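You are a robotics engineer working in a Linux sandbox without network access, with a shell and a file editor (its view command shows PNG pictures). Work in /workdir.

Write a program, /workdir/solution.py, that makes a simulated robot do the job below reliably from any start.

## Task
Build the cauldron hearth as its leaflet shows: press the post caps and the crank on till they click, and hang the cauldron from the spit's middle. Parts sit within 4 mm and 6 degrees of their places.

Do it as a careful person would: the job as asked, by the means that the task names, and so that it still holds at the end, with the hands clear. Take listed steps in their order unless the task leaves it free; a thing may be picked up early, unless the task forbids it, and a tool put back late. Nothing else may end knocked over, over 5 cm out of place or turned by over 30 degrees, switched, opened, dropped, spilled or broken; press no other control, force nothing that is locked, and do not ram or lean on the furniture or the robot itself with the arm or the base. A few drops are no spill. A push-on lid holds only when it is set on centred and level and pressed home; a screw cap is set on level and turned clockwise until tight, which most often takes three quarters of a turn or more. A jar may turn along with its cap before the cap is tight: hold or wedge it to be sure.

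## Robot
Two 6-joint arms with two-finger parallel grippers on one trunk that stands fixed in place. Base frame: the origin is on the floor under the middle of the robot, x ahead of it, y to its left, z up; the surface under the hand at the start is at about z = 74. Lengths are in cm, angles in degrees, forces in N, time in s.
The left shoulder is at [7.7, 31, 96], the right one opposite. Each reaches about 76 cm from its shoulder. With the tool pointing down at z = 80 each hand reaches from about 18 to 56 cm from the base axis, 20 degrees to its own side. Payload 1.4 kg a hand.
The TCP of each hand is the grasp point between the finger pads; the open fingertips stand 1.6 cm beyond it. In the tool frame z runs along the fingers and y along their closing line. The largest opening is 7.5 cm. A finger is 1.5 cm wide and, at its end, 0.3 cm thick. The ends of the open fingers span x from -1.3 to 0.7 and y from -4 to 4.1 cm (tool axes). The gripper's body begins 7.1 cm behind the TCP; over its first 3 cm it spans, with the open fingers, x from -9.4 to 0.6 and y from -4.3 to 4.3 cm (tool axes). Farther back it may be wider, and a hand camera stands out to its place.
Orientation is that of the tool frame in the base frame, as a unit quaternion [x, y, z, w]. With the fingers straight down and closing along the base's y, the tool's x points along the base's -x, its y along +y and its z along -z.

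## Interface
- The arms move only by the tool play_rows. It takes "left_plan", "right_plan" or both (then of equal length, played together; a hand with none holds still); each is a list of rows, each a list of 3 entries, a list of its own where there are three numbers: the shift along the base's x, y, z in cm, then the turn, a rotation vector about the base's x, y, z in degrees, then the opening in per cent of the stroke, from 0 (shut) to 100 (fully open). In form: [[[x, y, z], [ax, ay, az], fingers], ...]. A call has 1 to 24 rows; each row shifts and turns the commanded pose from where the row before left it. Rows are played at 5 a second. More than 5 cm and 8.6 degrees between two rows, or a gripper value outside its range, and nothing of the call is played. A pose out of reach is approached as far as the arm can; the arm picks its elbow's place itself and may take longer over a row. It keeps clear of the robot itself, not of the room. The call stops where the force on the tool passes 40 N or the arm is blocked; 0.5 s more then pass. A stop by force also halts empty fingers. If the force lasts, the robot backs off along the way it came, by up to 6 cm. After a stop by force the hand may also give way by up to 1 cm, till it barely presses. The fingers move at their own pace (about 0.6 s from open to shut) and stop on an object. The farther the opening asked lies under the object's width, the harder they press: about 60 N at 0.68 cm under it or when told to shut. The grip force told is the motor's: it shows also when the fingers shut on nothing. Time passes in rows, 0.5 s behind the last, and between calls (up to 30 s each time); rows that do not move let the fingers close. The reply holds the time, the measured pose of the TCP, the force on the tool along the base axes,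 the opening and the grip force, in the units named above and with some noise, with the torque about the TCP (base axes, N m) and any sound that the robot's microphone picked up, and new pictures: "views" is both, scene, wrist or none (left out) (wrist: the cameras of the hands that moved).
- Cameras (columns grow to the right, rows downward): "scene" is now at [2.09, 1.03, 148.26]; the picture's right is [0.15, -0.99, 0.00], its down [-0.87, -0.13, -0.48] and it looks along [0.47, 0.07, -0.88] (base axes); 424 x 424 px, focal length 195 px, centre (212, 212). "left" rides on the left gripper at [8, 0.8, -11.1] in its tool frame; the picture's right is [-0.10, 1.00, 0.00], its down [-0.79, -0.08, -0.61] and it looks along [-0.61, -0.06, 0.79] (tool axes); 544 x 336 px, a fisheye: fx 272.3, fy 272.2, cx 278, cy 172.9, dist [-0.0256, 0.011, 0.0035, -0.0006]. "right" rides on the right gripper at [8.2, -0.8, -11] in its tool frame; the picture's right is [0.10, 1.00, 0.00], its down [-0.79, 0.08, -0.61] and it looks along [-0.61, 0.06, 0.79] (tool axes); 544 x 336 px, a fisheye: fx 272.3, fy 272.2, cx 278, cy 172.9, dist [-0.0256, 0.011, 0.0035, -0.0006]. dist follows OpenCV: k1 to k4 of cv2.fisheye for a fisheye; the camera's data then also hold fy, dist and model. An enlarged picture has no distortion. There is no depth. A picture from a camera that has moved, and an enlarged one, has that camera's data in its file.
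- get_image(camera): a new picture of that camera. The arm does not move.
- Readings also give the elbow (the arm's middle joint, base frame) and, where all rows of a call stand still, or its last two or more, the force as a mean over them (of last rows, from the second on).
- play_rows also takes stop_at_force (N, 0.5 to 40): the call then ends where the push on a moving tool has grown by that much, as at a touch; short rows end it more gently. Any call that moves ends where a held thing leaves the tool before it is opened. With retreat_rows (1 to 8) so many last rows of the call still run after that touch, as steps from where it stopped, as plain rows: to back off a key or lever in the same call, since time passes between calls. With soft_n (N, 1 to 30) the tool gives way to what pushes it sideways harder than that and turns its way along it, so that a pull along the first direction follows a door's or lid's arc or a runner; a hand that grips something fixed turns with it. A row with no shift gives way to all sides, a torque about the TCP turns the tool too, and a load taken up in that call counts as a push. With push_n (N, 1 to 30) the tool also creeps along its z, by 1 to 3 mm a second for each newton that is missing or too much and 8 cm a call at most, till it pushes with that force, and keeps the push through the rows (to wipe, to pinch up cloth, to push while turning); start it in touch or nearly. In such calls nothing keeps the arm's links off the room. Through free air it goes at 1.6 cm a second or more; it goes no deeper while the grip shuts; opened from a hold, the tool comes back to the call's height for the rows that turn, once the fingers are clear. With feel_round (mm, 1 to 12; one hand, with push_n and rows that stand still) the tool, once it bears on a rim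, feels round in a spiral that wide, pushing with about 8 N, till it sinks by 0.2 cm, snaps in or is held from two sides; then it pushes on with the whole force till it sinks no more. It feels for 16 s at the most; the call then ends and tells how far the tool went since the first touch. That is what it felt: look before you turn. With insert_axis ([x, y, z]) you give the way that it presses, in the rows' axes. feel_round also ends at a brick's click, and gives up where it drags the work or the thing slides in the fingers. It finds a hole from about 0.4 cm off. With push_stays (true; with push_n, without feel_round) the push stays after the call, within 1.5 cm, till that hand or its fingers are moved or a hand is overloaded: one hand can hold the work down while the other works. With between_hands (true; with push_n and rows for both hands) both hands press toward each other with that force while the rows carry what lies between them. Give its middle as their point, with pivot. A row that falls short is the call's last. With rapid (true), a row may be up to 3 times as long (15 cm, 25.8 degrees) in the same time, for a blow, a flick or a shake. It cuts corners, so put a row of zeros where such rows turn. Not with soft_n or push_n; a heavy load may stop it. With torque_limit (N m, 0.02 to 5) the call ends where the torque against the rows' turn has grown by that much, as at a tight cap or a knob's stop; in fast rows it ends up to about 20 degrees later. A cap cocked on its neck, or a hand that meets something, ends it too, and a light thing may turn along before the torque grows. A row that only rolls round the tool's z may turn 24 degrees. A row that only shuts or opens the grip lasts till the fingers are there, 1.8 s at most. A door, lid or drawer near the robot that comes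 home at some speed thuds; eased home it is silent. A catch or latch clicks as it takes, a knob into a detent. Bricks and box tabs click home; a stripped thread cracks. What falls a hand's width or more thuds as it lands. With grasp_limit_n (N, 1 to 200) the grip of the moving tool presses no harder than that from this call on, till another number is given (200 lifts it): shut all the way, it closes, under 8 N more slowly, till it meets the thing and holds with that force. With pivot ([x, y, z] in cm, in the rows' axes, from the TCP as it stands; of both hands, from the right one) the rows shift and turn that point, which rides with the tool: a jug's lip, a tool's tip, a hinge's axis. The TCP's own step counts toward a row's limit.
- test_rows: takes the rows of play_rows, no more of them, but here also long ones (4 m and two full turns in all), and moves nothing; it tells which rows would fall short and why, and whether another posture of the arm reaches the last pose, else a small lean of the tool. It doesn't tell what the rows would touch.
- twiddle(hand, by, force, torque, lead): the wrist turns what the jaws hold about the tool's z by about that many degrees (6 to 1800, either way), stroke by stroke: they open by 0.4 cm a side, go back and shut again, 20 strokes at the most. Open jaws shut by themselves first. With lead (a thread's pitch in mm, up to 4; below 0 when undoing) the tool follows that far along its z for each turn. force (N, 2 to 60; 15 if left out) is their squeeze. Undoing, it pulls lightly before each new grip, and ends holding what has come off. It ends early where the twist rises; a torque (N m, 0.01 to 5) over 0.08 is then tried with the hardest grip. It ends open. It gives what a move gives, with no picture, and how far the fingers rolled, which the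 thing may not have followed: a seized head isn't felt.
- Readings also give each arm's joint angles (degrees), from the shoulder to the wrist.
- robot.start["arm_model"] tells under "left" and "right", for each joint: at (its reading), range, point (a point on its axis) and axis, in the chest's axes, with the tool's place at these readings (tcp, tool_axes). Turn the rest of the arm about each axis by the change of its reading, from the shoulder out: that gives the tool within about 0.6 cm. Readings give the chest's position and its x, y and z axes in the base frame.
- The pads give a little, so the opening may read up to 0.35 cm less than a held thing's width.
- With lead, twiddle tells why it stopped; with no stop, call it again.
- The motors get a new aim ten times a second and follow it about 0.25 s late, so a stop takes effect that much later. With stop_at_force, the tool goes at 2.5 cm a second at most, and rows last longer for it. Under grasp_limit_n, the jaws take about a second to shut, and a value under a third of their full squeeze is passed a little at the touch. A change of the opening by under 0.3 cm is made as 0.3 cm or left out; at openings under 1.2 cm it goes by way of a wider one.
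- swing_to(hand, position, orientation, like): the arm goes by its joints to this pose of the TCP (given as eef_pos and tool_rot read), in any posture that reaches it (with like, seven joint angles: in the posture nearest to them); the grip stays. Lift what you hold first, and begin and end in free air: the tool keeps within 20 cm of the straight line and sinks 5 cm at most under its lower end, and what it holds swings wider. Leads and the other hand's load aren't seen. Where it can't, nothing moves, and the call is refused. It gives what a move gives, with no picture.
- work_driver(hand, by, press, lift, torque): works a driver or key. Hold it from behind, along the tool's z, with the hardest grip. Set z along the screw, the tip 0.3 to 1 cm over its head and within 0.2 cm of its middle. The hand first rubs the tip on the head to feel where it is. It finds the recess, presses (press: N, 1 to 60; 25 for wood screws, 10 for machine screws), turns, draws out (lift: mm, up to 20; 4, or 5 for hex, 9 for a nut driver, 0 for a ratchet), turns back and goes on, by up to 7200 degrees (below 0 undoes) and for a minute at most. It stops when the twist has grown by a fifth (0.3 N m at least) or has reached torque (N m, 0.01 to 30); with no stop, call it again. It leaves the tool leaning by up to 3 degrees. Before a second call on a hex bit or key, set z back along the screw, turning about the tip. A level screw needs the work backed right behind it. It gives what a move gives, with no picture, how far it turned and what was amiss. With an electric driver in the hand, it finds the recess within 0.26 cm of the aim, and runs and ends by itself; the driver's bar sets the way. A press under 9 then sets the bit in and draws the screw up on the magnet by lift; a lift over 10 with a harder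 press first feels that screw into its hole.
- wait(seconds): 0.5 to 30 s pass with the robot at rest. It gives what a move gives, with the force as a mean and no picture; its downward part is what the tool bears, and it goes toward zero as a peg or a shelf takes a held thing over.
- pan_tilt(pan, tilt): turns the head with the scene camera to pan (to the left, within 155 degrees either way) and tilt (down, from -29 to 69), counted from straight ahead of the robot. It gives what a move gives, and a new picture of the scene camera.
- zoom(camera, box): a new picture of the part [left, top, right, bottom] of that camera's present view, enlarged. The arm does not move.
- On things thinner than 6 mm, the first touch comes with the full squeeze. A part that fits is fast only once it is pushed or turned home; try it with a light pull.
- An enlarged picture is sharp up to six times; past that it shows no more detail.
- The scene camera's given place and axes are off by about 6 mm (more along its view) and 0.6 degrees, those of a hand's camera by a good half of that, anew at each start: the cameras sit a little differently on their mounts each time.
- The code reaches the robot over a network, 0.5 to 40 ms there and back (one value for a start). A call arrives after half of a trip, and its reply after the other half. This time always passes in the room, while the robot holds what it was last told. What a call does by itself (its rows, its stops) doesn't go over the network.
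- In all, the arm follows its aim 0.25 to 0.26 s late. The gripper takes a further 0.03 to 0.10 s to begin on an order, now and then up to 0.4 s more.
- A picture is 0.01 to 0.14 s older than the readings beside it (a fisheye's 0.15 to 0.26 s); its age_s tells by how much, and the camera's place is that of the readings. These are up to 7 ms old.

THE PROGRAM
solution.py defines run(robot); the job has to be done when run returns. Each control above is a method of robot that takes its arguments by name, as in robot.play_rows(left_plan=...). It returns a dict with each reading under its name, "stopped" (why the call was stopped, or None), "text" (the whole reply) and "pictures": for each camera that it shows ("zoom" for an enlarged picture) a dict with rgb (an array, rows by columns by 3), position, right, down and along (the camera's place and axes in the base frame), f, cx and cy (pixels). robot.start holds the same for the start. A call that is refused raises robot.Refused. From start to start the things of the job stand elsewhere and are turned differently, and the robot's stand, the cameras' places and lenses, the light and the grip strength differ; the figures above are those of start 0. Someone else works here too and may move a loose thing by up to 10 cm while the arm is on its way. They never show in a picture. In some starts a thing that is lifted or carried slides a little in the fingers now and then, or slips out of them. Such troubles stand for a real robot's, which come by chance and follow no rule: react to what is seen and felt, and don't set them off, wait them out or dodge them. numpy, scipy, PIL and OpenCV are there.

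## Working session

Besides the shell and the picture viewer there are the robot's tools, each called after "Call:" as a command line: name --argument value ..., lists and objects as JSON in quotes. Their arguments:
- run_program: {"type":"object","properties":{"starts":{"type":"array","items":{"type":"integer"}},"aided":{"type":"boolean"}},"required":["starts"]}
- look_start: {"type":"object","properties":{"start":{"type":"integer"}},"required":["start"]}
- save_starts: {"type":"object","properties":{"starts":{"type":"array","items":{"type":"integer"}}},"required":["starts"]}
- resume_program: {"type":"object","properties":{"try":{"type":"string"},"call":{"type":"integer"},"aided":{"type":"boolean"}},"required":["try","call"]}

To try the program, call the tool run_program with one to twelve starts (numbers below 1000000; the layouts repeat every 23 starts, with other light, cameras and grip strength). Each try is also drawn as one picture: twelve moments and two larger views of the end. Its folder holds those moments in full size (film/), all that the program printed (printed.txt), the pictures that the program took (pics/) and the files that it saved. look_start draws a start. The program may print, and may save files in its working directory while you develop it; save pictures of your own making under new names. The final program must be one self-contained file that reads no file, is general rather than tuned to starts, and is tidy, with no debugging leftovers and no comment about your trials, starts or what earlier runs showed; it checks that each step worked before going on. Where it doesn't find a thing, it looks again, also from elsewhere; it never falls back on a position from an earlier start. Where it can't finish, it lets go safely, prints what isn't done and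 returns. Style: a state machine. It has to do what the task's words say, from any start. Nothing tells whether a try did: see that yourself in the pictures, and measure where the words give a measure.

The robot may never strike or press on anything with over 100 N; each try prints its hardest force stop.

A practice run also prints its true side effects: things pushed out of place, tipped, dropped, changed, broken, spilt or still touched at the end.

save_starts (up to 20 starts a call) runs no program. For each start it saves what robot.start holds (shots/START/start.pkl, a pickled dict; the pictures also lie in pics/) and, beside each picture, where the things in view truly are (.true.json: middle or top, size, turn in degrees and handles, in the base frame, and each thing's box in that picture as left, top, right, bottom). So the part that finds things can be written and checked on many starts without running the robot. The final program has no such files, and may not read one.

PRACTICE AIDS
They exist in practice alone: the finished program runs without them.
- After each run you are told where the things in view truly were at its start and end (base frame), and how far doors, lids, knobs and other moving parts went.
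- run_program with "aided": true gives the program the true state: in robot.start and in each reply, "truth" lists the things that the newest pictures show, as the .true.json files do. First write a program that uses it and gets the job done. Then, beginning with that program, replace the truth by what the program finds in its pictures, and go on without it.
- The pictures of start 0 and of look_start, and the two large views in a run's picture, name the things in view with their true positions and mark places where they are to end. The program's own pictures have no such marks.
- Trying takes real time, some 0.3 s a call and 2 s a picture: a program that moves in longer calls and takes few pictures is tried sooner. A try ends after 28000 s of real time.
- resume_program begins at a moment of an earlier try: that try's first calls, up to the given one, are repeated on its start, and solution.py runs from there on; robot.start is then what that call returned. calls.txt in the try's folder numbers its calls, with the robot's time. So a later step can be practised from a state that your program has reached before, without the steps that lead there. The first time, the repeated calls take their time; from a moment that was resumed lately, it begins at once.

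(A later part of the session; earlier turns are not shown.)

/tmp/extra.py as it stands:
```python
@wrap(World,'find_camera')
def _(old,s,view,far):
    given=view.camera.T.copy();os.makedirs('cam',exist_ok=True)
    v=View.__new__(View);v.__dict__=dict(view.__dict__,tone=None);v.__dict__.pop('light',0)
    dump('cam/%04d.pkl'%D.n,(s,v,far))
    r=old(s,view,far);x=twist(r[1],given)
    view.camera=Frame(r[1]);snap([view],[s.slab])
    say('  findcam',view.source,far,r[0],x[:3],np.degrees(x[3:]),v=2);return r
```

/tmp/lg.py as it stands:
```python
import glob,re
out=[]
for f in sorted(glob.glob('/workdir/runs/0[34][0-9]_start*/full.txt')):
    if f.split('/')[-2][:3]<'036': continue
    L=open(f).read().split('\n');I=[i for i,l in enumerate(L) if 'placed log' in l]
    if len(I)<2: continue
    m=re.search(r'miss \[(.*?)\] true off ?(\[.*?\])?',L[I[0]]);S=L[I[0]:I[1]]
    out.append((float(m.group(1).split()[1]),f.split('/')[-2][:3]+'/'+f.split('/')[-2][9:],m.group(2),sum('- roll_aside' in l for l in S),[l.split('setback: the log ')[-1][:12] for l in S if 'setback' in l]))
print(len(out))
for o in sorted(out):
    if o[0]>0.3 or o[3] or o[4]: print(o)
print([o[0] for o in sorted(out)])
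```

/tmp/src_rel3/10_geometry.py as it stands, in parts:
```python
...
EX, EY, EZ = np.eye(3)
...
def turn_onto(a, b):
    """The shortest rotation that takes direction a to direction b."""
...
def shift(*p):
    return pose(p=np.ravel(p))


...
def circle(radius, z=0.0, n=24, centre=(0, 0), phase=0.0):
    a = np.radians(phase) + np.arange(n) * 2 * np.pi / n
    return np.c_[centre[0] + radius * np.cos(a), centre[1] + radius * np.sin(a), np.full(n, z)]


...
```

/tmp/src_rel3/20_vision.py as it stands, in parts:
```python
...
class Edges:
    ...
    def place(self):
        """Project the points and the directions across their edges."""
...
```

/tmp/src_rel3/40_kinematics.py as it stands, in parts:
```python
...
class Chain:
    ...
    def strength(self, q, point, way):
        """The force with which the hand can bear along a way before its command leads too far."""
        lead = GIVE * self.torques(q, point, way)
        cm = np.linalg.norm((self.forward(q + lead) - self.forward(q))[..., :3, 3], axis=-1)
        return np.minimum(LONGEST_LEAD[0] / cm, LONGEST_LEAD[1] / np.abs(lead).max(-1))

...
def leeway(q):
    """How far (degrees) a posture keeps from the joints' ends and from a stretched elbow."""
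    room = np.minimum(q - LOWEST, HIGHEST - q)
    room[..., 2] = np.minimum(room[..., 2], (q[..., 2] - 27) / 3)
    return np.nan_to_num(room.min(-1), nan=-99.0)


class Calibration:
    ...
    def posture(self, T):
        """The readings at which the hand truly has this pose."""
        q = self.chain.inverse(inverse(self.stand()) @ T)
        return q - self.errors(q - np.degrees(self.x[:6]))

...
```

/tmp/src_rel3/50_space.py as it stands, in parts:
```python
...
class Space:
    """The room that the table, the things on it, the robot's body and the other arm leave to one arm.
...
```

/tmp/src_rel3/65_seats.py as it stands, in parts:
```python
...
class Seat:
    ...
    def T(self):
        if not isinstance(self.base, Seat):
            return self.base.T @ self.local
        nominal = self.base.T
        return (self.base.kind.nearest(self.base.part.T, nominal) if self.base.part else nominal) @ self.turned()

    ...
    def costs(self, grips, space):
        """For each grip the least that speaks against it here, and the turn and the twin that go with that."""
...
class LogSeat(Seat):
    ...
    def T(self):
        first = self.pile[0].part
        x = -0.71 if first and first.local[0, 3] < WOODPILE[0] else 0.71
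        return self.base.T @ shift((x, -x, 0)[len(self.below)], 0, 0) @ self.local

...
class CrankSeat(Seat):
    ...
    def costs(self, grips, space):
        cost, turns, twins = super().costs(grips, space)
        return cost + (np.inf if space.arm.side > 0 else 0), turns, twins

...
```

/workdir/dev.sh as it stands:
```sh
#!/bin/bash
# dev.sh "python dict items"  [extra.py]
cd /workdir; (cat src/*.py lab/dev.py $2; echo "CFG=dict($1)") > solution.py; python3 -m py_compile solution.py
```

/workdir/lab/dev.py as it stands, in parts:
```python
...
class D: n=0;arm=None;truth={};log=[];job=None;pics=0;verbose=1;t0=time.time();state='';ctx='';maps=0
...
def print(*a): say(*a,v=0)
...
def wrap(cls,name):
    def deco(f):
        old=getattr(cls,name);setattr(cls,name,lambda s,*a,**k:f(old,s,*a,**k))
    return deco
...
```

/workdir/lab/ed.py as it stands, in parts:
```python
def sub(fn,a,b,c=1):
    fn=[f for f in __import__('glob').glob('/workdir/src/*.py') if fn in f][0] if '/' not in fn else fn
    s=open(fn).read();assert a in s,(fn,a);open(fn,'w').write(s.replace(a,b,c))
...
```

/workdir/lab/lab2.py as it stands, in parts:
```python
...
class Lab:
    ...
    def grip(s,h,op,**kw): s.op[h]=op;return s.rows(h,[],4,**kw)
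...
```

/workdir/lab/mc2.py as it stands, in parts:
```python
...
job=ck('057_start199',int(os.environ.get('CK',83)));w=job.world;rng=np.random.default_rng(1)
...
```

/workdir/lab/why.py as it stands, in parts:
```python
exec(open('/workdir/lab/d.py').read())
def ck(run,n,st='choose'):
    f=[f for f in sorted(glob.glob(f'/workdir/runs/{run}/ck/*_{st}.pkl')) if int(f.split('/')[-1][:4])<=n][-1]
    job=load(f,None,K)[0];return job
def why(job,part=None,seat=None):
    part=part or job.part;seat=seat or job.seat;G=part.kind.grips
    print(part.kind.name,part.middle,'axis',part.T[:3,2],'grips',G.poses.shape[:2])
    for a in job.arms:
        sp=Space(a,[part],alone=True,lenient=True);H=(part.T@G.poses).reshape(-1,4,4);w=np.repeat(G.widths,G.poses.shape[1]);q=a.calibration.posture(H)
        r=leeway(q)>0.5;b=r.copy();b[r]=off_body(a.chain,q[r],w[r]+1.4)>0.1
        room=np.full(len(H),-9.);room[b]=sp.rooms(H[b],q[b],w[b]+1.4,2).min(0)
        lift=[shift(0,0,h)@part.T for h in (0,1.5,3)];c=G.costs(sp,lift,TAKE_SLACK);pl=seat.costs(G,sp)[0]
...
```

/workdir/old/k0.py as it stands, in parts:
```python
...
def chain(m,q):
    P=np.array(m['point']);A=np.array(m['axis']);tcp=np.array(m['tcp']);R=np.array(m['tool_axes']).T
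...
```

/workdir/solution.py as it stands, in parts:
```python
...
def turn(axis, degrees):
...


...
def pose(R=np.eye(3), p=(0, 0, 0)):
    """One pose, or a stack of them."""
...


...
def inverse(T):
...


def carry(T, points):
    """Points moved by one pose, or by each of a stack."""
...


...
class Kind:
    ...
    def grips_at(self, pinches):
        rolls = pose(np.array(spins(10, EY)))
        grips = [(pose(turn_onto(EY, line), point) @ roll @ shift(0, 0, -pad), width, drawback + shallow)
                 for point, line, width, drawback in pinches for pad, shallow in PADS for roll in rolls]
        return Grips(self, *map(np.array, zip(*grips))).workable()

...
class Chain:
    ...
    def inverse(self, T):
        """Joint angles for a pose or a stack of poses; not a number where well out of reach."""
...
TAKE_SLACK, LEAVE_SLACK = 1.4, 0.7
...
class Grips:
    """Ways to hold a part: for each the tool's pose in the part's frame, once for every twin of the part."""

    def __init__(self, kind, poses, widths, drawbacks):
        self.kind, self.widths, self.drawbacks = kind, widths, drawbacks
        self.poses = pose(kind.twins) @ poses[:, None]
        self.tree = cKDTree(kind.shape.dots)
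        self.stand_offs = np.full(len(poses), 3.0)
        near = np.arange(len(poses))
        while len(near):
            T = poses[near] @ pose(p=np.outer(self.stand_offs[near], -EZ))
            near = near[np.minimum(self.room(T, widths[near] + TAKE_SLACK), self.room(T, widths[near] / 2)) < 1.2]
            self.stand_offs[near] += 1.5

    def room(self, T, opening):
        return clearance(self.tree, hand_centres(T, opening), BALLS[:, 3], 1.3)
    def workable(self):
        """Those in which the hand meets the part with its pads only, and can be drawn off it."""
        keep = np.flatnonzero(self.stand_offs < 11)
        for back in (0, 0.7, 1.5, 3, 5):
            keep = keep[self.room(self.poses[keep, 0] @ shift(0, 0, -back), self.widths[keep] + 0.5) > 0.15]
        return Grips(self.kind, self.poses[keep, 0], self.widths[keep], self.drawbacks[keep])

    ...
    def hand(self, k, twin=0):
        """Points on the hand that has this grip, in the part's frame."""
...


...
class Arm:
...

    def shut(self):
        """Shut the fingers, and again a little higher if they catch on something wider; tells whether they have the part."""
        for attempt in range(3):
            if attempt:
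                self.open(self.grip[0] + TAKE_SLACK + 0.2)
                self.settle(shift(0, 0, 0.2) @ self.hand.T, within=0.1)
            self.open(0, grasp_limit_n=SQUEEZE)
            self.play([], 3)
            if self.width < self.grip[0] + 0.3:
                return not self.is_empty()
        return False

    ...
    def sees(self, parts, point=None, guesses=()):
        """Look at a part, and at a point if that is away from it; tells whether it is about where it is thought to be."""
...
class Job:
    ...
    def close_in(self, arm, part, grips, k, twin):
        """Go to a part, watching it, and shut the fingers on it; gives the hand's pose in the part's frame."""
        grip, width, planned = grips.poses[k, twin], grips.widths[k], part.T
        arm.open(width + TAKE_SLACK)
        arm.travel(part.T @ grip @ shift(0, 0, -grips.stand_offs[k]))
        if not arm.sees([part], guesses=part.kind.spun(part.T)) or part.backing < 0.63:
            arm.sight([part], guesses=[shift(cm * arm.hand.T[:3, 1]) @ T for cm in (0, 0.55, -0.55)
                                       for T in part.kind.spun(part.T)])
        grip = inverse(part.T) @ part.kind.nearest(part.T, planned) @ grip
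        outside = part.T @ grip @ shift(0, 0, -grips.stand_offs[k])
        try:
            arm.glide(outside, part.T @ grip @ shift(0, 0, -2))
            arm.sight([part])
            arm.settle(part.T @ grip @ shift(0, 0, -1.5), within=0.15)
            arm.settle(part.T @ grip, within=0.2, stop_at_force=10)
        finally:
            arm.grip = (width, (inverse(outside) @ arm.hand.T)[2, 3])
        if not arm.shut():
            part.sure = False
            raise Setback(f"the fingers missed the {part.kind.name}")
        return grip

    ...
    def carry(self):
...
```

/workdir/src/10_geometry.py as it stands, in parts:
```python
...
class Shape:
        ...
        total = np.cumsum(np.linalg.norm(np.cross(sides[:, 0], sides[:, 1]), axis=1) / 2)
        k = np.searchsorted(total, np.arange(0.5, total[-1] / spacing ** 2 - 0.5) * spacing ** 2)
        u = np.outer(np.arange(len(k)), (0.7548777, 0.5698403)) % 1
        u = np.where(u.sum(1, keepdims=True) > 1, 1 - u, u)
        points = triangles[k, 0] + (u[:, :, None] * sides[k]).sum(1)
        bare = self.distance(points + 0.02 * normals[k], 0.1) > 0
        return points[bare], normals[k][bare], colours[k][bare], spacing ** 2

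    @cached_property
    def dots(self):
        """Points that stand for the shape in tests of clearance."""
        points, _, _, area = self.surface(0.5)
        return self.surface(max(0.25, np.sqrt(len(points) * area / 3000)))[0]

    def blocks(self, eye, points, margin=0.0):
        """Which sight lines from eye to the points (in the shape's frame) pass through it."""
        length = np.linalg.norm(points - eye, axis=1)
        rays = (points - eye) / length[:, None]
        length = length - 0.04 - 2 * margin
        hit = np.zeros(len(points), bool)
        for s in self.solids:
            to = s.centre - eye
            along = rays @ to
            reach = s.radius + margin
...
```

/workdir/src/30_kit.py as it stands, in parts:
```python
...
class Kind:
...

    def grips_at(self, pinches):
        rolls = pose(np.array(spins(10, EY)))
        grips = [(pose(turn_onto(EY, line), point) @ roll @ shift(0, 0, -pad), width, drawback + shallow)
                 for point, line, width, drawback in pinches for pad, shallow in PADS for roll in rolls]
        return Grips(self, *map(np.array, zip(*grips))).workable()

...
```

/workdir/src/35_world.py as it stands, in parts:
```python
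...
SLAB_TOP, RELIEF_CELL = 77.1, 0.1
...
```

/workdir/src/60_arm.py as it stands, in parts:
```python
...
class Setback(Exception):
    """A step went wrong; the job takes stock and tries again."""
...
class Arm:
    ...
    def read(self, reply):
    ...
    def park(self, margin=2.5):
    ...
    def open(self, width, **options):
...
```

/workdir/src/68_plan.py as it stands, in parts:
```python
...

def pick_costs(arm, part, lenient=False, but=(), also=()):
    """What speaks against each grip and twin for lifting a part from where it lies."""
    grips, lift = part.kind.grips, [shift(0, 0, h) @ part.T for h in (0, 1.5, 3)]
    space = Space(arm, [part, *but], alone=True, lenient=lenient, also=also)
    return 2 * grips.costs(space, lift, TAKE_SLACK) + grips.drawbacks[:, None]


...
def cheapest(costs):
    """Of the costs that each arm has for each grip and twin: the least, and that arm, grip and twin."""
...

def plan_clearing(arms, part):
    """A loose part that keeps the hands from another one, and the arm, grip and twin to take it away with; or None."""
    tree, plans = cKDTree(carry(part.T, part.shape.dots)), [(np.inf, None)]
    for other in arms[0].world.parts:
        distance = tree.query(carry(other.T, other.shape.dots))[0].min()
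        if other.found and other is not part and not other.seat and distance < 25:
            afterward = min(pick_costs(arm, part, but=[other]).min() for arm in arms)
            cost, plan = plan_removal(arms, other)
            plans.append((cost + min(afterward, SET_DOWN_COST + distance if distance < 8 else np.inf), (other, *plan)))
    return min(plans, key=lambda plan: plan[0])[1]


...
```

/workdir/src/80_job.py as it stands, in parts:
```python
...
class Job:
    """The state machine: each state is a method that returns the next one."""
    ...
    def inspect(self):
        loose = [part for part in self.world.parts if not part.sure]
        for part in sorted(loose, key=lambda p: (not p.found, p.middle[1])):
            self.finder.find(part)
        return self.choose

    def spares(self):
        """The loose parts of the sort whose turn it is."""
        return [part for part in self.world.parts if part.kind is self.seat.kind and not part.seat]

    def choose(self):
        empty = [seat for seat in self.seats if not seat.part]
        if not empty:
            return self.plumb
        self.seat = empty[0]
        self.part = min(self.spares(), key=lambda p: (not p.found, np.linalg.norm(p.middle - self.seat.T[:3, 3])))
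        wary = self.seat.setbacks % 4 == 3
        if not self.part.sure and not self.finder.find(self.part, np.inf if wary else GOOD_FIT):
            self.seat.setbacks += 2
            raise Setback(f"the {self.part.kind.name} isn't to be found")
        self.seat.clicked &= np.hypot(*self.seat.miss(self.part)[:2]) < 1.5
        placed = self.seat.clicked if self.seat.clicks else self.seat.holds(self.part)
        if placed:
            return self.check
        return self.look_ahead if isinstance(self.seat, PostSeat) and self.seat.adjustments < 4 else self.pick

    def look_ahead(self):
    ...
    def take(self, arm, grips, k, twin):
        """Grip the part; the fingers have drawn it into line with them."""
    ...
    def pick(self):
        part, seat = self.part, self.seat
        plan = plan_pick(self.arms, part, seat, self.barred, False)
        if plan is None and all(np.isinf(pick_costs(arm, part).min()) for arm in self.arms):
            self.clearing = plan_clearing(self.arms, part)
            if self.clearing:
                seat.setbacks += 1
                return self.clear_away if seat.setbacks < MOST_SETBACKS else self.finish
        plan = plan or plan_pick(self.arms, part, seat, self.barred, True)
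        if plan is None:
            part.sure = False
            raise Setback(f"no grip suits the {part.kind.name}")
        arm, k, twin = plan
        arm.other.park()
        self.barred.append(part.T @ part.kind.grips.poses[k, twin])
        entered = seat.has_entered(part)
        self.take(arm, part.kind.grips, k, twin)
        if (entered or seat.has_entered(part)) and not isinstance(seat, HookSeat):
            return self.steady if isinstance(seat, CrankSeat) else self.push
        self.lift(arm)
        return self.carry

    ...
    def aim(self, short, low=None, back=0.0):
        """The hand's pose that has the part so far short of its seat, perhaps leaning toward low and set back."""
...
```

```bash
cd /workdir && cp -r src old/src_release_5 && cat lab/ed.py && python3 - <<'E'
exec(open('/workdir/lab/ed.py').read())
sub('30_','''    def grips_at(self, pinches):
''','''    @cached_property
    def makeshifts(self):
        """Grips that take the part askew."""
        return self.grips_at([(point, askew, width + 0.7, drawback) for point, line, width, drawback in self.pinches
                              for askew in circle(0.4, 1, 4 if self.round else 8) @ turn_onto(EZ, line).T])

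    def grips_at(self, pinches):
''')
sub('68_','''def pick_costs(arm, part, lenient=False, but=(), also=()):
    """What speaks against each grip and twin for lifting a part from where it lies."""
    grips, lift = part.kind.grips, [shift(0, 0, h) @ part.T for h in (0, 1.5, 3)]
''','''def pick_costs(arm, part, lenient=False, but=(), also=(), grips=None):
    """What speaks against each grip and twin for lifting a part from where it lies."""
    grips, lift = grips or part.kind.grips, [shift(0, 0, h) @ part.T for h in (0, 1.5, 3)]
''')
sub('68_','''def plan_clearing(arms, part):
''','''def plan_makeshift(arms, part):
    """The arm, the grip askew and its twin with which to take a part up to lay it elsewhere; None if there are none."""
    grips = part.kind.makeshifts
    lay_costs = np.minimum(grips.lay_costs, 8)[:, None]
    cost, plan = cheapest({arm: pick_costs(arm, part, True, grips=grips) + lay_costs for arm in arms})
    return plan if np.isfinite(cost) else None


def plan_clearing(arms, part):
''')
sub('80_','''        if plan is None:
            part.sure = False
            raise Setback(f"no grip suits the {part.kind.name}")
        arm, k, twin = plan
''','''        if plan is None:
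            return self.make_shift
        arm, k, twin = plan
''')
sub('80_','''            return self.choose
        arm.other.park()
        self.take(arm, self.part.kind.grips, k, twin)
        self.tries = 2
        self.lift(arm)
        return self.set_down
''','''            return self.choose
        self.take_up(arm, self.part.kind.grips, k, twin)
        return self.set_down

    def make_shift(self):
        """No grip suits the part as it lies: take it askew, to lay it in a better place."""
        part, plan = self.part, plan_makeshift(self.arms, self.part)
        if plan is None:
            part.sure = False
            raise Setback(f"no grip suits the {part.kind.name}")
        arm, k, twin = plan
        self.seat.setbacks += 1
        self.take_up(arm, part.kind.makeshifts, k, twin)
        return self.set_down

    def take_up(self, arm, grips, k, twin):
        """Grip and lift a part that is only to be laid down again."""
        arm.other.park()
        self.take(arm, grips, k, twin)
        self.tries = 2
        self.lift(arm)
''')
E
cat > /tmp/a5.py <<'E'
import sys;args=sys.argv;sys.argv=sys.argv[:1]
exec(open('/workdir/lab/mc2.py').read())
import resource
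for name in K:
    part=[p for p in w.parts if p.kind.name==name][0];part.found=True
    t=time.time();g=part.kind.makeshifts;t1=time.time();r=plan_makeshift(job.arms,part)
    print(name,g.poses.shape[:2],t1-t,time.time()-t1,r and (r[0].name,r[1:]),resource.getrusage(0).ru_maxrss//1000,'MB')
E
python3 /tmp/a5.py
```

```text
def sub(fn,a,b,c=1):
    fn=[f for f in __import__('glob').glob('/workdir/src/*.py') if fn in f][0] if '/' not in fn else fn
    s=open(fn).read();assert a in s,(fn,a);open(fn,'w').write(s.replace(a,b,c))
def cut(fn,a,b,new):
    fn=[f for f in __import__('glob').glob('/workdir/src/*.py') if fn in f][0] if '/' not in fn else fn
    s=open(fn).read();i=s.index(a);j=s.index(b,i) if b else len(s);open(fn,'w').write(s[:i]+new+s[j:])
0 flame (916, 24) 0.71 6.25 ('left', (np.int64(486), np.int64(22))) 296 MB
0 ring (897, 24) 0.64 2.64 ('left', (np.int64(522), np.int64(22))) 296 MB
0 log (692, 48) 0.33 1.81 ('left', (np.int64(560), np.int64(30))) 296 MB
0 toadstool (471, 24) 0.41 6.71 ('right', (np.int64(222), np.int64(19))) 296 MB
0 pumpkin (520, 24) 0.43 8.01 ('right', (np.int64(13), np.int64(13))) 358 MB
0 post (3252, 2) 4.97 0.87 ('left', (np.int64(1845), np.int64(0))) 358 MB
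0 spit (713, 24) 1.27 2.46 ('right', (np.int64(299), np.int64(23))) 358 MB
0 cap (3283, 2) 2.75 1.02 ('left', (np.int64(2713), np.int64(0))) 358 MB
0 big gear (965, 48) 0.68 5.92 ('right', (np.int64(869), np.int64(18))) 442 MB
0 little gear (995, 48) 0.55 4.40 ('right', (np.int64(977), np.int64(18))) 442 MB
0 crank (10521, 1) 9.16 0.72 ('right', (np.int64(1472), np.int64(0))) 442 MB
0 cauldron (15641, 1) 24.69 5.35 ('left', (np.int64(13062), np.int64(0))) 490 MB
```

```bash
cd /workdir && grep -n "\.shut(" src/*.py; python3 - <<'E'
exec(open('/workdir/lab/ed.py').read())
sub('30_','''        return self.grips_at([(point, askew, width + 0.7, drawback) for point, line, width, drawback in self.pinches
                              for askew in circle(0.4, 1, 4 if self.round else 8) @ turn_onto(EZ, line).T])

    def grips_at(self, pinches):
''','''        return self.grips_at([(point, askew, width, drawback) for point, line, width, drawback in self.pinches
                              for askew in circle(0.4, 1, 4 if self.round else 8) @ turn_onto(EZ, line).T], 0.7)

    def grips_at(self, pinches, excess=0.0):
''')
sub('30_','''@ shift(0, 0, -pad), width, drawback + shallow)''','''@ shift(0, 0, -pad), width + excess, drawback + shallow)''')
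sub('30_','''Grips(self, *map(np.array, zip(*grips))).workable()''','''Grips(self, *map(np.array, zip(*grips)), excess).workable()''')
sub('55_','''    """Ways to hold a part: for each the tool's pose in the part's frame, once for every twin of the part."""

    def __init__(self, kind, poses, widths, drawbacks):
        self.kind, self.widths, self.drawbacks = kind, widths, drawbacks
''','''    """Ways to hold a part: for each the tool's pose in the part's frame, once for every twin of the part.

    excess is the share of their widths that is lost if the part turns into line with the fingers."""

    def __init__(self, kind, poses, widths, drawbacks, excess=0.0):
        self.kind, self.widths, self.drawbacks, self.excess = kind, widths, drawbacks, excess
''')
sub('55_','''self.widths[keep], self.drawbacks[keep])''','''self.widths[keep], self.drawbacks[keep], self.excess)''')
sub('60_','''    def shut(self):
''','''    def shut(self, width):
''')
sub('60_','''self.open(self.grip[0] + TAKE_SLACK + 0.2)''','''self.open(width + TAKE_SLACK + 0.2)''')
sub('60_','''if self.width < self.grip[0] + 0.3:''','''if self.width < width + 0.3:''')
sub('80_','''arm.grip = (width, (inverse(outside) @ arm.hand.T)[2, 3])
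        if not arm.shut():''','''arm.grip = (width - grips.excess, (inverse(outside) @ arm.hand.T)[2, 3])
        if not arm.shut(width):''')
sub('80_','''        self.take_up(arm, part.kind.makeshifts, k, twin)
''','''        self.take_up(arm, part.kind.makeshifts, k, twin)
        pads = carry(arm.hand.T, (0, 0, 0.7))
        arm.sees([part], guesses=[pose(turn(EZ, a), pads) @ shift(-pads) @ part.T for a in (0, 11, -11, 22, -22)])
''')
E
./dev.sh "v=0"
```

```text
src/80_job.py:94:        if not arm.shut():
```

Call:
run_program --starts '[222]'

```text
start 222: the program ran to its end; ended at 1661 s after 954 calls; force stops 0; side effects: none; picture: runs/060_start222/film.png
truly, at the start (base frame, cm): flame light middle [39.2, 29.9, 76.8], turned -166.0 degrees; fire ring middle [44.4, 43.0, 75.6], turned 83.0 degrees; forked post middle [61.1, 42.0, 83.0], turned -90.0 degrees; forked post middle [61.1, 36.2, 83.0], turned 0.0 degrees; spit bar middle [49.8, -18.0, 76.5], turned -90.0 degrees; big spit gear middle [60.3, -11.9, 77.4], turned 180.0 degrees; little spit gear middle [60.3, -6.4, 76.6], turned 180.0 degrees; hook cauldron middle [55.1, 29.7, 79.9], turned 43.0 degrees; fire log middle [39.5, 21.5, 75.6], turned 178.0 degrees; fire log middle [39.5, 12.0, 75.6], turned 178.0 degrees; fire log middle [39.5, 2.5, 75.6], turned 178.0 degrees; little pumpkin middle [44.0, -6.5, 77.2], turned -123.0 degrees; little toadstool middle [37.8, -11.5, 77.4], turned -177.0 degrees; post cap middle [61.1, 48.1, 74.8], turned -102.0 degrees; post cap middle [44.4, 29.5, 76.0], turned -108.0 degrees; spit crank middle [52.2, -9.0, 75.7], turned 0.0 degrees
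truly, at the end (base frame, cm): flame light middle [56.0, 12.0, 78.4], turned 147.0 degrees; fire ring middle [56.0, 11.9, 77.8], turned 90.0 degrees; forked post middle [56.1, 4.5, 83.6], turned -90.0 degrees; forked post middle [56.1, 19.5, 83.6], turned -90.0 degrees; spit bar middle [56.1, 11.7, 90.1], turned 0.0 degrees; big spit gear middle [56.2, 3.0, 90.0], turned -180.0 degrees; little spit gear middle [56.2, 2.1, 90.0], turned -180.0 degrees; hook cauldron middle [56.2, 12.0, 85.9], turned -90.0 degrees; fire log middle [49.6, 18.5, 77.8], turned 1.0 degrees; fire log middle [48.1, 18.5, 77.8], turned 0.0 degrees; fire log middle [48.9, 18.5, 78.9], turned 93.0 degrees; little pumpkin middle [48.9, 3.0, 77.8], turned -113.0 degrees; little toadstool middle [48.5, 9.0, 78.0], turned -120.0 degrees; post cap middle [56.1, 4.5, 91.9], turned -91.0 degrees; post cap middle [56.1, 19.5, 91.9], turned -90.0 degrees; spit crank middle [56.1, -0.3, 88.7], turned 176.0 degrees
633 setback: the cap hasn't clicked
719 setback: the little gear isn't where it was
729 setback: the little gear isn't where it was
954 the hearth is built
```

```bash
cd /workdir && grep -n "placed\|plan " runs/060_start222/full.txt | cut -c1-110; ls runs/060_start222/ck | grep choose | tr '\n' ' '; cat >> lab/dev.py <<'E'
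D.shifted=set()
@wrap(Job,'pick')
def pick(old,s):
    i=s.seats.index(s.seat)
    if i in CFG.get('shift',()) and i not in D.shifted:
        D.shifted.add(i);print('TEST SHIFT',s.part.kind.name);return s.make_shift
    return old(s)
Job.pick.__name__='pick'
E
```

```text
42:85 plan flame left w 3.55 pad [-0.1 0. 1.8] z [0.3 0.1 -0.9] off 4.50
73:123 placed flame miss [0.05 0.08 0.24] true off 116s
75:123 plan ring left w 5.75 pad [-0.1 0. 1.3] z [0.3 -0.1 -0.9] off 3.00
106:162 placed ring miss [0.04 0.07 0.09] true off 148s
108:162 plan log left w 5.40 pad [0. 0.4 -0.] z [-0. 0. -1.] off 3.00
137:196 placed log miss [0.11 0.44 0.59] true off 171s
139:196 plan log left w 5.40 pad [0. 0.4 -0.] z [-0. 0. -1.] off 3.00
240:299 placed log miss [0.19 0.18 0.29] true off 256s
242:299 plan log left w 5.40 pad [0.3 -0.2 0.] z [-0. 0. -1.] off 3.00
268:331 placed log miss [0.02 0.13 0.62] true off 282s
270:331 plan toadstool right w 2.72 pad [0.3 0. 3.3] z [0.6 -0.1 -0.8] off 4.50
295:364 placed toadstool miss [0.01 0.04 0.1] true off 313s
297:364 plan pumpkin right w 3.35 pad [0. 0. 3.] z [0.4 0.3 -0.9] off 4.50
321:398 placed pumpkin miss [0.09 0.03 1.8] true off 345s
324:398 plan post left w 2.00 pad [0. 0. 6.] z [0.8 0. -0.6] off 4.50
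348:432 placed post miss [0.01 0.07 0.8] true off 392s
351:432 plan post left w 1.20 pad [-0.3 0. 6.2] z [0.8 0. -0.6] off 4.50
378:467 placed post miss [0.16 0.04 0.31] true off 436s
380:467 plan spit right w 0.80 pad [0. 0. -2.2] z [0.2 0.3 -1.] off 3.00
406:505 placed spit miss [-0.01 0.07 0.27] true off 469s
408:505 plan cap left w 2.00 pad [-0.1 0. 1.3] z [0.3 -0.1 -0.9] off 3.00
445:547 placed cap miss [-0. 0.06 0.45] true off 511s
455:566 plan cap left w 2.80 pad [-0. 0.1 0.4] z [0.1 0.6 -0.8] off 3.00
507:639 plan cap left w 2.80 pad [0. 0. 1.] z [0. -0.6 -0.8] off 3.00
532:667 placed cap miss [0.02 0.04 0.94] true off 667s
534:667 plan big gear right w 5.03 pad [0.4 0. 0.] z [0.3 0. -1.] off 4.50
558:698 placed big gear miss [0. 0.06 0.22] true off 713s
560:698 plan little gear left w 0.79 pad [1.1 0. 0.] z [0.8 0. -0.6] off 3.00
583:744 plan little gear left w 3.43 pad [-0.3 0. 0.5] z [-0.1 -0.3 -1.] off 4.50
612:778 placed little gear miss [0.02 0.05 0.21] true off 912s
614:778 plan crank right w 1.60 pad [2.8 -0.3 -3.] z [-0. 0.5 -0.9] off 3.00
689:878 placed crank miss [0.13 0.28 0.46] true off 1058s
692:883 plan cauldron right w 0.38 pad [-0.8 -0. 9.6] z [-0.3 0.9 -0.2] off 4.50
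716:921 placed cauldron miss [-0.01 0.07 0.65] true off 1105s
0085_choose.pkl 0123_choose.pkl 0162_choose.pkl 0196_choose.pkl 0299_choose.pkl 0331_choose.pkl 0364_choose.pkl 0398_choose.pkl 0432_choose.pkl 0467_choose.pkl 0505_choose.pkl 0547_choose.pkl 0566_choose.pkl 0639_choose.pkl 0667_choose.pkl 0698_choose.pkl 0740_choose.pkl 0778_choose.pkl 0878_choose.pkl 0921_choose.pkl 
```

```bash
cd /workdir && ./dev.sh "v=0,shift=(10,11,14),resume='/workdir/runs/060_start222/ck/0505_choose.pkl',stop=('steady',)"
```

```text
(no output)
```

Call:
resume_program --try "060_start222" --call 505 --aided true

```text
start 222: the program ran to its end; ended at 1429 s after 337 calls; force stops 0; side effects: hs crank is still touched; picture: runs/061_start222/film.png
truly, at the start (base frame, cm): flame light middle [39.2, 29.9, 76.8], turned -166.0 degrees; fire ring middle [44.4, 43.0, 75.6], turned 83.0 degrees; forked post middle [61.1, 42.0, 83.0], turned -90.0 degrees; forked post middle [61.1, 36.2, 83.0], turned 0.0 degrees; spit bar middle [49.8, -18.0, 76.5], turned -90.0 degrees; big spit gear middle [60.3, -11.9, 77.4], turned 180.0 degrees; little spit gear middle [60.3, -6.4, 76.6], turned 180.0 degrees; hook cauldron middle [55.1, 29.7, 79.9], turned 43.0 degrees; fire log middle [39.5, 21.5, 75.6], turned 178.0 degrees; fire log middle [39.5, 12.0, 75.6], turned 178.0 degrees; fire log middle [39.5, 2.5, 75.6], turned 178.0 degrees; little pumpkin middle [44.0, -6.5, 77.2], turned -123.0 degrees; little toadstool middle [37.8, -11.5, 77.4], turned -177.0 degrees; post cap middle [61.1, 48.1, 74.8], turned -102.0 degrees; post cap middle [44.4, 29.5, 76.0], turned -108.0 degrees; spit crank middle [52.2, -9.0, 75.7], turned 0.0 degrees
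truly, at the end (base frame, cm): flame light middle [56.0, 12.0, 78.4], turned 147.0 degrees; fire ring middle [56.0, 11.9, 77.8], turned 90.0 degrees; forked post middle [56.1, 4.5, 83.6], turned -90.0 degrees; forked post middle [56.1, 19.5, 83.6], turned -90.0 degrees; spit bar middle [56.1, 11.7, 90.1], turned 0.0 degrees; big spit gear middle [56.1, 3.0, 90.0], turned 0.0 degrees; little spit gear middle [56.1, 2.2, 90.0], turned 0.0 degrees; hook cauldron middle [55.1, 29.7, 79.9], turned 43.0 degrees; fire log middle [49.6, 18.5, 77.8], turned 1.0 degrees; fire log middle [48.1, 18.5, 77.8], turned 0.0 degrees; fire log middle [48.9, 18.5, 78.9], turned 92.0 degrees; little pumpkin middle [48.9, 3.0, 77.8], turned -113.0 degrees; little toadstool middle [48.5, 9.0, 78.0], turned -120.0 degrees; post cap middle [56.1, 4.5, 91.9], turned 90.0 degrees; post cap middle [56.1, 19.5, 91.9], turned -90.0 degrees; spit crank middle [56.8, -4.1, 91.4], turned 1.0 degrees
505 TEST SHIFT cap
571 TEST SHIFT cap
779 TEST SHIFT crank
```

```bash
cd /workdir && grep -v "^[0-9]* at \|guess\|other" runs/061_start222/full.txt | cut -c1-150 | awk '($1>=505 && $1<=535) || ($1>=571 && $1<=625) || ($1>=779 && $1<=815)'; cat lab/s.py
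```

```text
505 - choose 0s
505 TEST SHIFT cap
505 - pick 0s
510 see cap [0. 0.95] h 0.04 p 0.09 1.3 e [-0.65 0.54 -0.04] tilt 2.1/0 ray 1.7%
512 see cap [0. 0.93] h 0.09 p 0.09 0.1 e [-0.66 0.62 -0.03] tilt 2.1/0 ray 2.0%
518 see cap [0. 0.93] h 0.02 p 0.00 0.3 e [-0.66 0.66 -0.08] tilt 1.6/0 ray 2.9%
518 - make_shift 14s
519 see cap [0. 0.93] h 0.02 p 0.01 0.0 e [-0.66 0.68 -0.09] tilt 1.6/0 ray 3.0%
521 see cap [0. 0.94] h 0.00 p 0.02 0.9 e [-0.74 0.68 -0.03] tilt 0.6/1 ray 2.5%
526 - set_down 16s
530 inspect cap 1.00 [0.6 0.85] [38.1 33.7 76.] e [-0.71 0.44 0.05] tilt 0.9/0 ray 0.5%
530 - choose 4s
530 plan cap left w 2.00 pad [-0.1 0. 1.3] z [0.3 -0.1 -0.9] off 3.00
534 see cap [0. 0.92] h 0.01 p 0.04 0.8 e [-0.7 0.46 0.04] tilt 0.9/0 ray -3.6%
571 see cap [0. 0.91 1. ] h 0.05 p 0.06 0.3 e [-0.28 0.74 -0.04] tilt 0.5/0 ray -1.3%
571 miss [-0.05 0.06 0.65]
571 placed cap miss [-0.05 0.06 0.65] true off [0.3 -0.7 -0.] 338s
571 - choose 0s
571 TEST SHIFT cap
571 - pick 0s
574 see cap [0. 0.87] h 0.04 p 0.06 1.1 e [-0.6 0.8 -0.03] tilt 123.3/124 ray 1.7%
576 see cap [0. 0.87] h 0.08 p 0.07 0.3 e [-0.64 0.86 -0.02] tilt 123.2/124 ray 2.0%
583 see cap [0. 0.5] h 0.04 p 0.11 0.6 e [-0.83 0.95 -0.37] tilt 123.8/84 ray 2.9%
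583 - make_shift 11s
584 see cap [0. 0.74] h 0.03 p 0.01 0.7 e [-1.34 0.33 0.43] tilt 40.0/84 ray -4.4%
586 see cap [0. 0.71] h 0.00 p 0.01 0.4 e [-1.23 0.58 0.99] tilt 0.7/123 ray -9.9%
591 - set_down 18s
595 inspect cap 1.00 [0.31 0.92] [38.7 37.4 75.8] e [-0.7 0.53 0.13] tilt 124.4/124 ray -2.4%
595 - choose 4s
595 plan cap left w 2.80 pad [-0. 0.3 0.5] z [0.1 -0. -1.] off 3.00
598 see cap [0. 0.81] h 0.03 p 0.09 1.2 e [-0.76 0.55 0.18] tilt 123.5/124 ray -3.7%
600 see cap [0. 0.75] h 0.02 p 0.03 0.3 e [-0.79 0.54 0.18] tilt 123.7/124 ray -4.1%
606 - pick 10s
607 see cap [0. 0.8] h 0.02 p 0.03 2.7 e [-0.89 0.64 0.08] tilt 126.7/124 ray -4.9%
607 - carry 2s
608 see cap [0. 0.81] h 0.01 p 0.01 0.2 e [-0.9 0.64 0.08] tilt 126.9/124 ray -4.9%
610 see cap [0. 0.81] h 0.00 p 0.02 0.1 e [-0.84 0.58 0.14] tilt 123.9/121 ray -5.2%
615 - set_down 15s
619 inspect cap 0.96 [0.47 0.84] [37.2 38.2 76.] e [-0.79 0.55 0.13] tilt 90.4/90 ray 1.3%
619 - choose 4s
619 plan cap left w 2.80 pad [-0. 0.4 0.7] z [-0. -0. -1.] off 3.00
622 see cap [0. 0.87] h 0.03 p 0.08 1.3 e [-0.85 0.62 0.14] tilt 90.3/90 ray -3.5%
624 see cap [0. 0.84] h 0.03 p 0.03 0.2 e [-0.87 0.6 0.15] tilt 90.2/90 ray -3.9%
779 see little gear [0. 0.88 0.65] h 0.06 p 0.08 2.4 e [-0.07 0.55 0.12] tilt 90.3/90 ray 2.0%
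779 miss [0.22 0.1 0.16]
779 placed little gear miss [0.22 0.1 0.16] true off [0.2 -0.8 -0.2] 597s
779 - choose 0s
779 TEST SHIFT crank
779 - pick 0s
783 see crank [0. 0.86] h 0.04 p 0.12 1.0 e [-0.17 0.77 -0.02] tilt 90.2/90 ray -2.6%
785 see crank [0. 0.9] h 0.07 p 0.05 0.3 e [-0.15 0.73 -0.02] tilt 90.3/90 ray -2.6%
791 see crank [0. 0.57] h 0.02 p 0.24 0.7 e [-0.36 0.71 0.47] tilt 92.6/90 ray -6.0%
791 - make_shift 23s
792 see crank [0. 0.53] h 0.01 p 0.02 0.3 e [-1.43 1.34 1.48] tilt 153.0/90 ray -17.9%
794 see crank [0. 0.48] h 0.00 p 0.03 0.3 e [-2.05 1.65 1.57] tilt 158.7/69 ray -22.6%
799 - set_down 36s
804 inspect crank 1.03 [0.75 0.85] [50.8 -8.7 75.6] e [-0.1 0.51 -0.1] tilt 89.6/90 ray 1.6%
804 - choose 6s
804 plan crank right w 1.60 pad [2.8 -0.3 -2.7] z [0.1 -0.1 -1.] off 3.00
808 see crank [0. 0.9] h 0.01 p 0.05 1.0 e [-0.11 0.51 -0.05] tilt 90.1/90 ray -1.3%
810 see crank [0. 0.91] h 0.11 p 0.09 0.2 e [-0.15 0.59 -0.05] tilt 90.2/90 ray -1.8%
import sys
exec(open('/workdir/lab/v.py').read())
r=sys.argv[1];fs=[]
for n in sys.argv[3:]: fs+=sorted(glob.glob(f'{r}/dbg/{int(n):04d}_*.jpg'))
sheet([np.array(Image.open(f)) for f in fs],'/tmp/o.png',int(sys.argv[2]))
```

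```bash
cd /workdir && grep -n "def strain" -B2 -A12 src/65_seats.py; grep -n "HARDEST_PUSH" src/*.py; grep -n "class CapSeat" -A25 src/65_seats.py; cat > /tmp/a6.py <<'E'
exec(open('/workdir/lab/why.py').read())
job=ck('060_start222',505);w=job.world
for S in ((53.3,-8),(53.3,7),(53.3,12),(48.3,-3)):
  w.slab.T=shift(*S,SLAB_TOP)
  for seat in job.seats[10:12]:
    out=[]
    for arm in job.arms:
        G=seat.kind.grips;H=(seat.T@G.poses).reshape(-1,4,4);q=arm.calibration.posture(H)
        c=G.costs(Space(arm,alone=True,lenient=True),[seat.T],TAKE_SLACK).ravel();ok=np.isfinite(c)
        s=arm.chain.strength(q[ok],seat.T[:3,3],seat.way).max() if ok.any() else 0
        R=np.array([aim(y,p,r) for y in range(-180,180,15) for p in range(-20,61,5) for r in range(-45,46,5)])
        top=seat.T[:3,3]+2.24*EZ
        H=pose(R,top-1.6*R[:,:,2]);q=arm.calibration.posture(H);ok=leeway(q)>1
        f=arm.chain.strength(q[ok],top,seat.way) if ok.any() else np.zeros(1)
        out+=[arm.name,'grip %.1f free %.1f'%(s,f.max()),H[ok][f.argmax(),:3,2] if ok.any() else '']
    print(S,seat.T[:2,3].round(0),*out)
E
python3 /tmp/a6.py
```

```text
94-        part.doubt = spread(np.minimum(cm, 0.3), np.minimum(degrees, 5), part.parent.T[:3, :3].T @ axes)
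95-
96:    def strain(self, arm, hands):
97-        """What speaks against each of some hand poses for pressing a part till it clicks."""
98-        if not self.clicks:
99-            return 0.0
100-        strength = arm.chain.strength(arm.calibration.posture(hands), self.T[:3, 3], self.way)
101-        return 30 * np.maximum(np.nan_to_num(FIRM_PUSH / strength) - 0.7, 0) ** 2
102-
103-    def costs(self, grips, space):
104-        """For each grip the least that speaks against it here, and the turn and the twin that go with that."""
105-        costs, finger_first = [], np.abs(grips.poses[..., :3, 1] @ self.local_way) > 0.9
106-        for self.turn, drawback in self.turns:
107-            drawback += self.strain(space.arm, self.T @ grips.poses) + np.where(finger_first, np.inf, 0)
108-            costs.append(grips.costs(space, self.course(), LEAVE_SLACK, self.watch()) + drawback)
src/65_seats.py:3:FIRM_PUSH, HARDEST_PUSH = 17, 28
src/80_job.py:383:        force, most = 2, min(share * arm.chain.strength(arm.q, seat.T[:3, 3], seat.way), HARDEST_PUSH)
0 (53.3, -8) [56. -0.] left grip 16.3 free 16.0 [-0.07 -0.93 -0.35] right grip 16.0 free 16.5 [0.12 0.73 -0.67]
0 (53.3, -8) [56. -15.] left grip 11.2 free 11.1 [0.91 -0.1 -0.41] right grip 21.9 free 23.1 [0.34 -0.09 -0.94]
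0 (53.3, 7) [56. 15.] left grip 22.3 free 22.8 [0.24 0.06 -0.97] right grip 11.2 free 11.4 [0.92 0.01 -0.38]
0 (53.3, 7) [56. -0.] left grip 15.1 free 16.0 [-0.07 -0.93 -0.35] right grip 17.1 free 16.4 [0.12 0.73 -0.67]
0 (53.3, 12) [56. 20.] left grip 22.5 free 25.0 [0.27 -0.02 -0.96] right grip 10.6 free 9.9 [0.18 0.92 -0.35]
0 (53.3, 12) [56. 5.] left grip 17.5 free 17.9 [0.24 -0.53 -0.81] right grip 14.9 free 14.9 [-0.07 0.93 -0.35]
0 (48.3, -3) [51. 5.] left grip 23.1 free 23.6 [0.34 0. -0.94] right grip 16.8 free 17.4 [0.67 -0.17 -0.72]
0 (48.3, -3) [51. -10.] left grip 14.1 free 14.9 [0.9 0.22 -0.38] right grip 26.5 free 28.5 [0.18 -0.18 -0.97]
```

```bash
cd /workdir && cat runs/058_start203/printed.txt; awk '$1>=440 && $1<=640' runs/061_start222/full.txt | grep " at \|plan\|press\|>" | sed -n 1,45p | cut -c1-130
```

```text
setback: stopped in row 5 (left hand): the arm was blocked; the commanded pose is now the measured one
setback: the cap hasn't clicked
setback: the cap hasn't clicked
setback: the cap hasn't clicked
setback: stopped in row 5 (right hand): the arm was blocked; the commanded pose is now the measured one
setback: the cap hasn't clicked
the hearth is built
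530 plan cap left w 2.00 pad [-0.1 0. 1.3] z [0.3 -0.1 -0.9] off 3.00
546 at [-0.01 0.03 2.35] [-0.1 0.1 0.2] F [4. -1. 1.] w 1.90
548 at [0.01 -0.04 1.64] [-0.1 -0.1 0.2] F [2.6 -0.7 0.6] w 1.90
550 at [0.02 0.02 1.33] [0. 0.2 -0.1] F [1.4 -0.2 0.1] w 1.90
551 at [0.06 0.06 0.14] [-0. -0.2 -0.1] F [2.3 -0.6 0.7] w 1.90
552 at [0.05 0.05 0.13] [-0. -0.2 -0.1] F [-0.6 0.2 -0.3] w 1.90
554 at [-0.03 -0.02 -0. ] [0.1 0.1 -0.1] F [-0. 0.3 2.5] w 1.90
555 at [-0.09 0.06 -0.02] [-0. 0.1 -0.1] F [0.9 -0.2 3.9] w 1.90
556 at [0.03 0.03 -0.08] [-0.1 -0. -0.] F [1.9 -0.3 6.6] w 1.90
557 at [-0.01 -0.05 -0.14] [-0.1 -0. -0.2] F [-0.5 -0.2 7.8] w 1.90
558 at [-0.03 -0.08 -0.19] [-0.2 0.2 -0.1] F [-0. 0.2 9.6] w 1.90
559 at [-0.12 -0.08 -0.26] [-0.4 0.1 -0.2] F [-1.2 0.5 10.6] w 1.90
560 at [-0.06 -0.15 -0.31] [-0.5 0.2 -0.1] F [0.8 -0.1 13.4] w 1.90
561 > heard: snap
561 at [-0.16 -0.06 -0.47] [-0.5 0.3 -0.1] F [-1.5 0.5 14.1] w 1.90
562 at [-0.16 -0.05 -0.42] [-0.5 0.3 -0.1] F [-0.6 0.3 12.6] w 1.90
563 at [-0.15 -0.04 -0.35] [-0.3 0.2 -0.] F [-1.1 0.6 9.7] w 1.90
564 at [-0.09 0.09 -0.26] [-0.3 0.1 -0.] F [0.7 -0.7 8.1] w 1.90
565 at [-0.1 0.04 -0.18] [-0.3 -0. -0.] F [-2.2 0.4 3.4] w 1.90
566 at [-0.08 0.03 -0.07] [-0.1 -0.2 -0.1] F [-0.6 0.2 1.1] w 1.90
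567 at [-0.02 0.05 -0.02] [-0.1 -0.2 -0.1] F [2.3 -0.4 0.9] w 1.90
567 - press 15s
568 at [-0.07 0.14 -0.02] [0.1 -0.2 -0.1] F [-1.4 0.5 -1.2] w 1.90
595 plan cap left w 2.80 pad [-0. 0.3 0.5] z [0.1 -0. -1.] off 3.00
619 plan cap left w 2.80 pad [-0. 0.4 0.7] z [-0. -0. -1.] off 3.00
```

```bash
cd /workdir && awk '$1>=600 && $1<=667' runs/060_start222/full.txt | grep -v guess | cut -c1-140; ls runs/060_start222/ck | grep push | tr '\n' ' '; cat lab/lg.py
```

```text
600 - carry 4s
602 see cap [0. 0.91 0.99] h 0.09 p 0.03 0.1
603 at [-0.04 -0.07 2.27] [-0.1 0. -0.] F [0.6 0.6 0.7] w 1.92
604 see cap [0. 0.85 0.98] h 0.06 p 0.01 0.0
605 at [-0.09 -0.03 1.55] [-0.2 0.2 0.1] F [0.3 0.4 0.5] w 1.92
606 at [-0.07 -0.01 1.54] [-0.2 0.2 0.1] F [-0.1 -0.5 0.] w 1.92
607 at [-0.04 -0.04 1.65] [-0.3 -0.1 -0.2] F [-0.5 -0.7 -0.1] w 1.92
608 see cap [0. 0.87 0.97] h 0.03 p 0.01 0.1
609 at [0.07 0.02 1.31] [0. -0. 0.] F [-0.1 -0.2 -0.1] w 1.92
610 at [0.08 0.02 1.32] [0. -0. 0.] F [0.4 0.1 0.1] w 1.92
611 at [0.08 0.02 1.33] [0. -0. 0.] F [0.1 0.1 -0.2] w 1.92
612 at [0.04 0.07 1.33] [0. -0. 0.] F [0.8 0.6 0.3] w 1.92
613 at [0.04 0.07 1.34] [0. -0. 0.] F [0.7 0.4 0.4] w 1.92
614 at [-0.19 -0.05 0.29] [0.1 -0. 0.1] F [0.7 0.8 0.2] w 1.92
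614 - insert 10s
615 at [-0. -0.02 0.26] [0.4 -0.4 -0.] F [0.1 0. -0.2] w 1.92
616 see cap [0. 0.87 0.96] h 0.06 p 0.01 0.1
617 at [-0.12 -0.04 0.05] [0.2 -0.3 0.] F [1.4 1.5 2.8] w 1.92
617 - push 4s
618 at [-0.15 -0.03 -0. ] [0. -0. 0.1] F [0.7 1.1 3.8] w 1.92
619 at [-0.2 -0.07 -0.09] [0.2 0.1 0.1] F [0.4 0.5 5.2] w 1.92
620 at [-0.29 -0.08 -0.18] [-0.1 0.5 0.1] F [-0.4 -0.7 6.7] w 1.92
621 at [-0.21 -0.04 -0.31] [-0. 0.5 0.3] F [0.2 0.4 9.] w 1.92
622 at [-0.23 -0.09 -0.43] [-0. 0.5 0.3] F [-0.2 0.2 11.] w 1.92
623 at [-0.15 -0.08 -0.48] [0. 0.2 0.] F [-0.5 0.1 12.7] w 1.92
624 at [0.03 -0.05 -0.37] [0.1 -0.2 -0.2] F [0.3 1. 11.2] w 1.92
625 at [0.12 -0.09 -0.2] [0.4 -0.7 -0.2] F [-0.1 0.3 7.5] w 1.92
626 at [-0.08 -0.25 -0.04] [-0.2 -0.3 -0.2] F [-1.6 -1.7 3.3] w 1.92
627 at [-0.09 -0.25 0.13] [-0.2 0.1 -0.2] F [-1.4 -1.4 0.5] w 1.92
628 at [0.03 -0.12 0.35] [-0. -0.3 -0.1] F [-0.1 -0.1 0.] w 1.92
629 see cap [0. 0.86 0.97] h 0.05 p 0.01 0.1
629 - press 15s
630 at [0.03 -0.08 0.31] [-0.6 -0.2 0.3] F [1.3 1.3 0.] w 1.92
632 - release 3s
633 see cap [0. 0.82 0.96] h 0.07 p 0.08 0.1
633 miss [0.12 0.06 0.6]
633 setback: the cap hasn't clicked
637 see post [0.94 0.99] h 0.01 p 0.02 0.1
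639 see post [0.93 0.99] h 0.04 p 0.02 0.2
639 - recover 6s
639 - choose 0s
639 plan cap left w 2.80 pad [0. 0. 1.] z [0. -0.6 -0.8] off 3.00
643 see cap [0.94 0.87] h 0.15 p 0.17 0.1
645 see cap [0.96 0.85] h 0.22 p 0.04 0.1
649 - pick 10s
650 at [0.11 -0.01 0.15] [0.1 -0.2 0.2] F [-1.4 0.2 0.2] w 2.76
651 see cap [0.96 0.88 0. ] h 0.11 p 0.24 1.8
652 at [0.08 0.05 -0.14] [0.3 -0.2 -0.1] F [-1.1 -0.3 2.4] w 2.76
652 - push 4s
653 at [0.15 0. -0.23] [-0.1 -0.5 -0.1] F [-0.5 0. 3.9] w 2.76
654 at [0.09 -0.02 -0.34] [-0.2 -0.4 -0.1] F [2.3 0. 6.6] w 2.76
655 at [-0.04 -0.06 -0.41] [-0.4 -0.1 -0.2] F [0.2 0.2 7.4] w 2.76
656 at [-0.02 -0.01 -0.51] [-0.5 0.1 0.] F [-1.2 0.5 9.5] w 2.76
657 at [-0.09 -0.08 -0.61] [-0.9 0.6 -0.2] F [-0.2 0.1 11.2] w 2.76
658 > heard: snap
658 at [-0.03 0.04 -0.77] [-0.8 0.2 -0.1] F [0.7 0.6 14.4] w 2.76
659 at [-0.02 0.08 -0.7] [-1.3 0.2 -0.1] F [0.8 0.7 12.] w 2.76
660 at [-0. 0.06 -0.59] [-1.3 0.1 -0.] F [-1. 0.4 8.1] w 2.76
661 at [0.2 0.15 -0.45] [-0.7 -0.6 -0.1] F [0.9 0.7 6.] w 2.76
662 at [0.27 0.13 -0.31] [-0.9 -0.7 -0.1] F [1.4 0.2 3.8] w 2.76
663 at [0.26 0.12 0. ] [-0.9 -0.9 -0.] F [-2.2 0.2 -0.3] w 2.76
663 - press 16s
664 at [0.33 0.14 -0.13] [-0.8 -1.1 -0.1] F [1.5 0.1 0.2] w 2.76
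666 - release 3s
667 see cap [0.97 0.87 0.93] h 0.13 p 0.12 0.3
667 miss [0.02 0.04 0.94]
667 placed cap miss [0.02 0.04 0.94] true off 667s
667 - choose 0s
667 plan big gear right w 5.03 pad [0.4 0. 0.] z [0.3 0. -1.] off 4.50
0116_push.pkl 0155_push.pkl 0186_push.pkl 0221_push.pkl 0241_push.pkl 0258_push.pkl 0275_push.pkl 0323_push.pkl 0357_push.pkl 0391_push.pkl 0424_push.pkl 0459_push.pkl 0497_push.pkl 0527_push.pkl 0614_push.pkl 0649_push.pkl 0690_push.pkl 0771_push.pkl 0820_push.pkl import sys
exec(open('/workdir/lab/d.py').read())
L=pickle.load(open(f'/workdir/runs/{sys.argv[1]}/log.pkl','rb'));a,b=map(int,sys.argv[2:4])
for n,arm,st,q,cmd,F,tq,w in L:
    if a<=n<=b:
        T=Chain(1 if arm=='left' else -1).forward(q);x=twist(cmd,T);print(n,arm[0],st,T[:3,3],'lead',x[:3],'F',F.round(1),'w',w)
```

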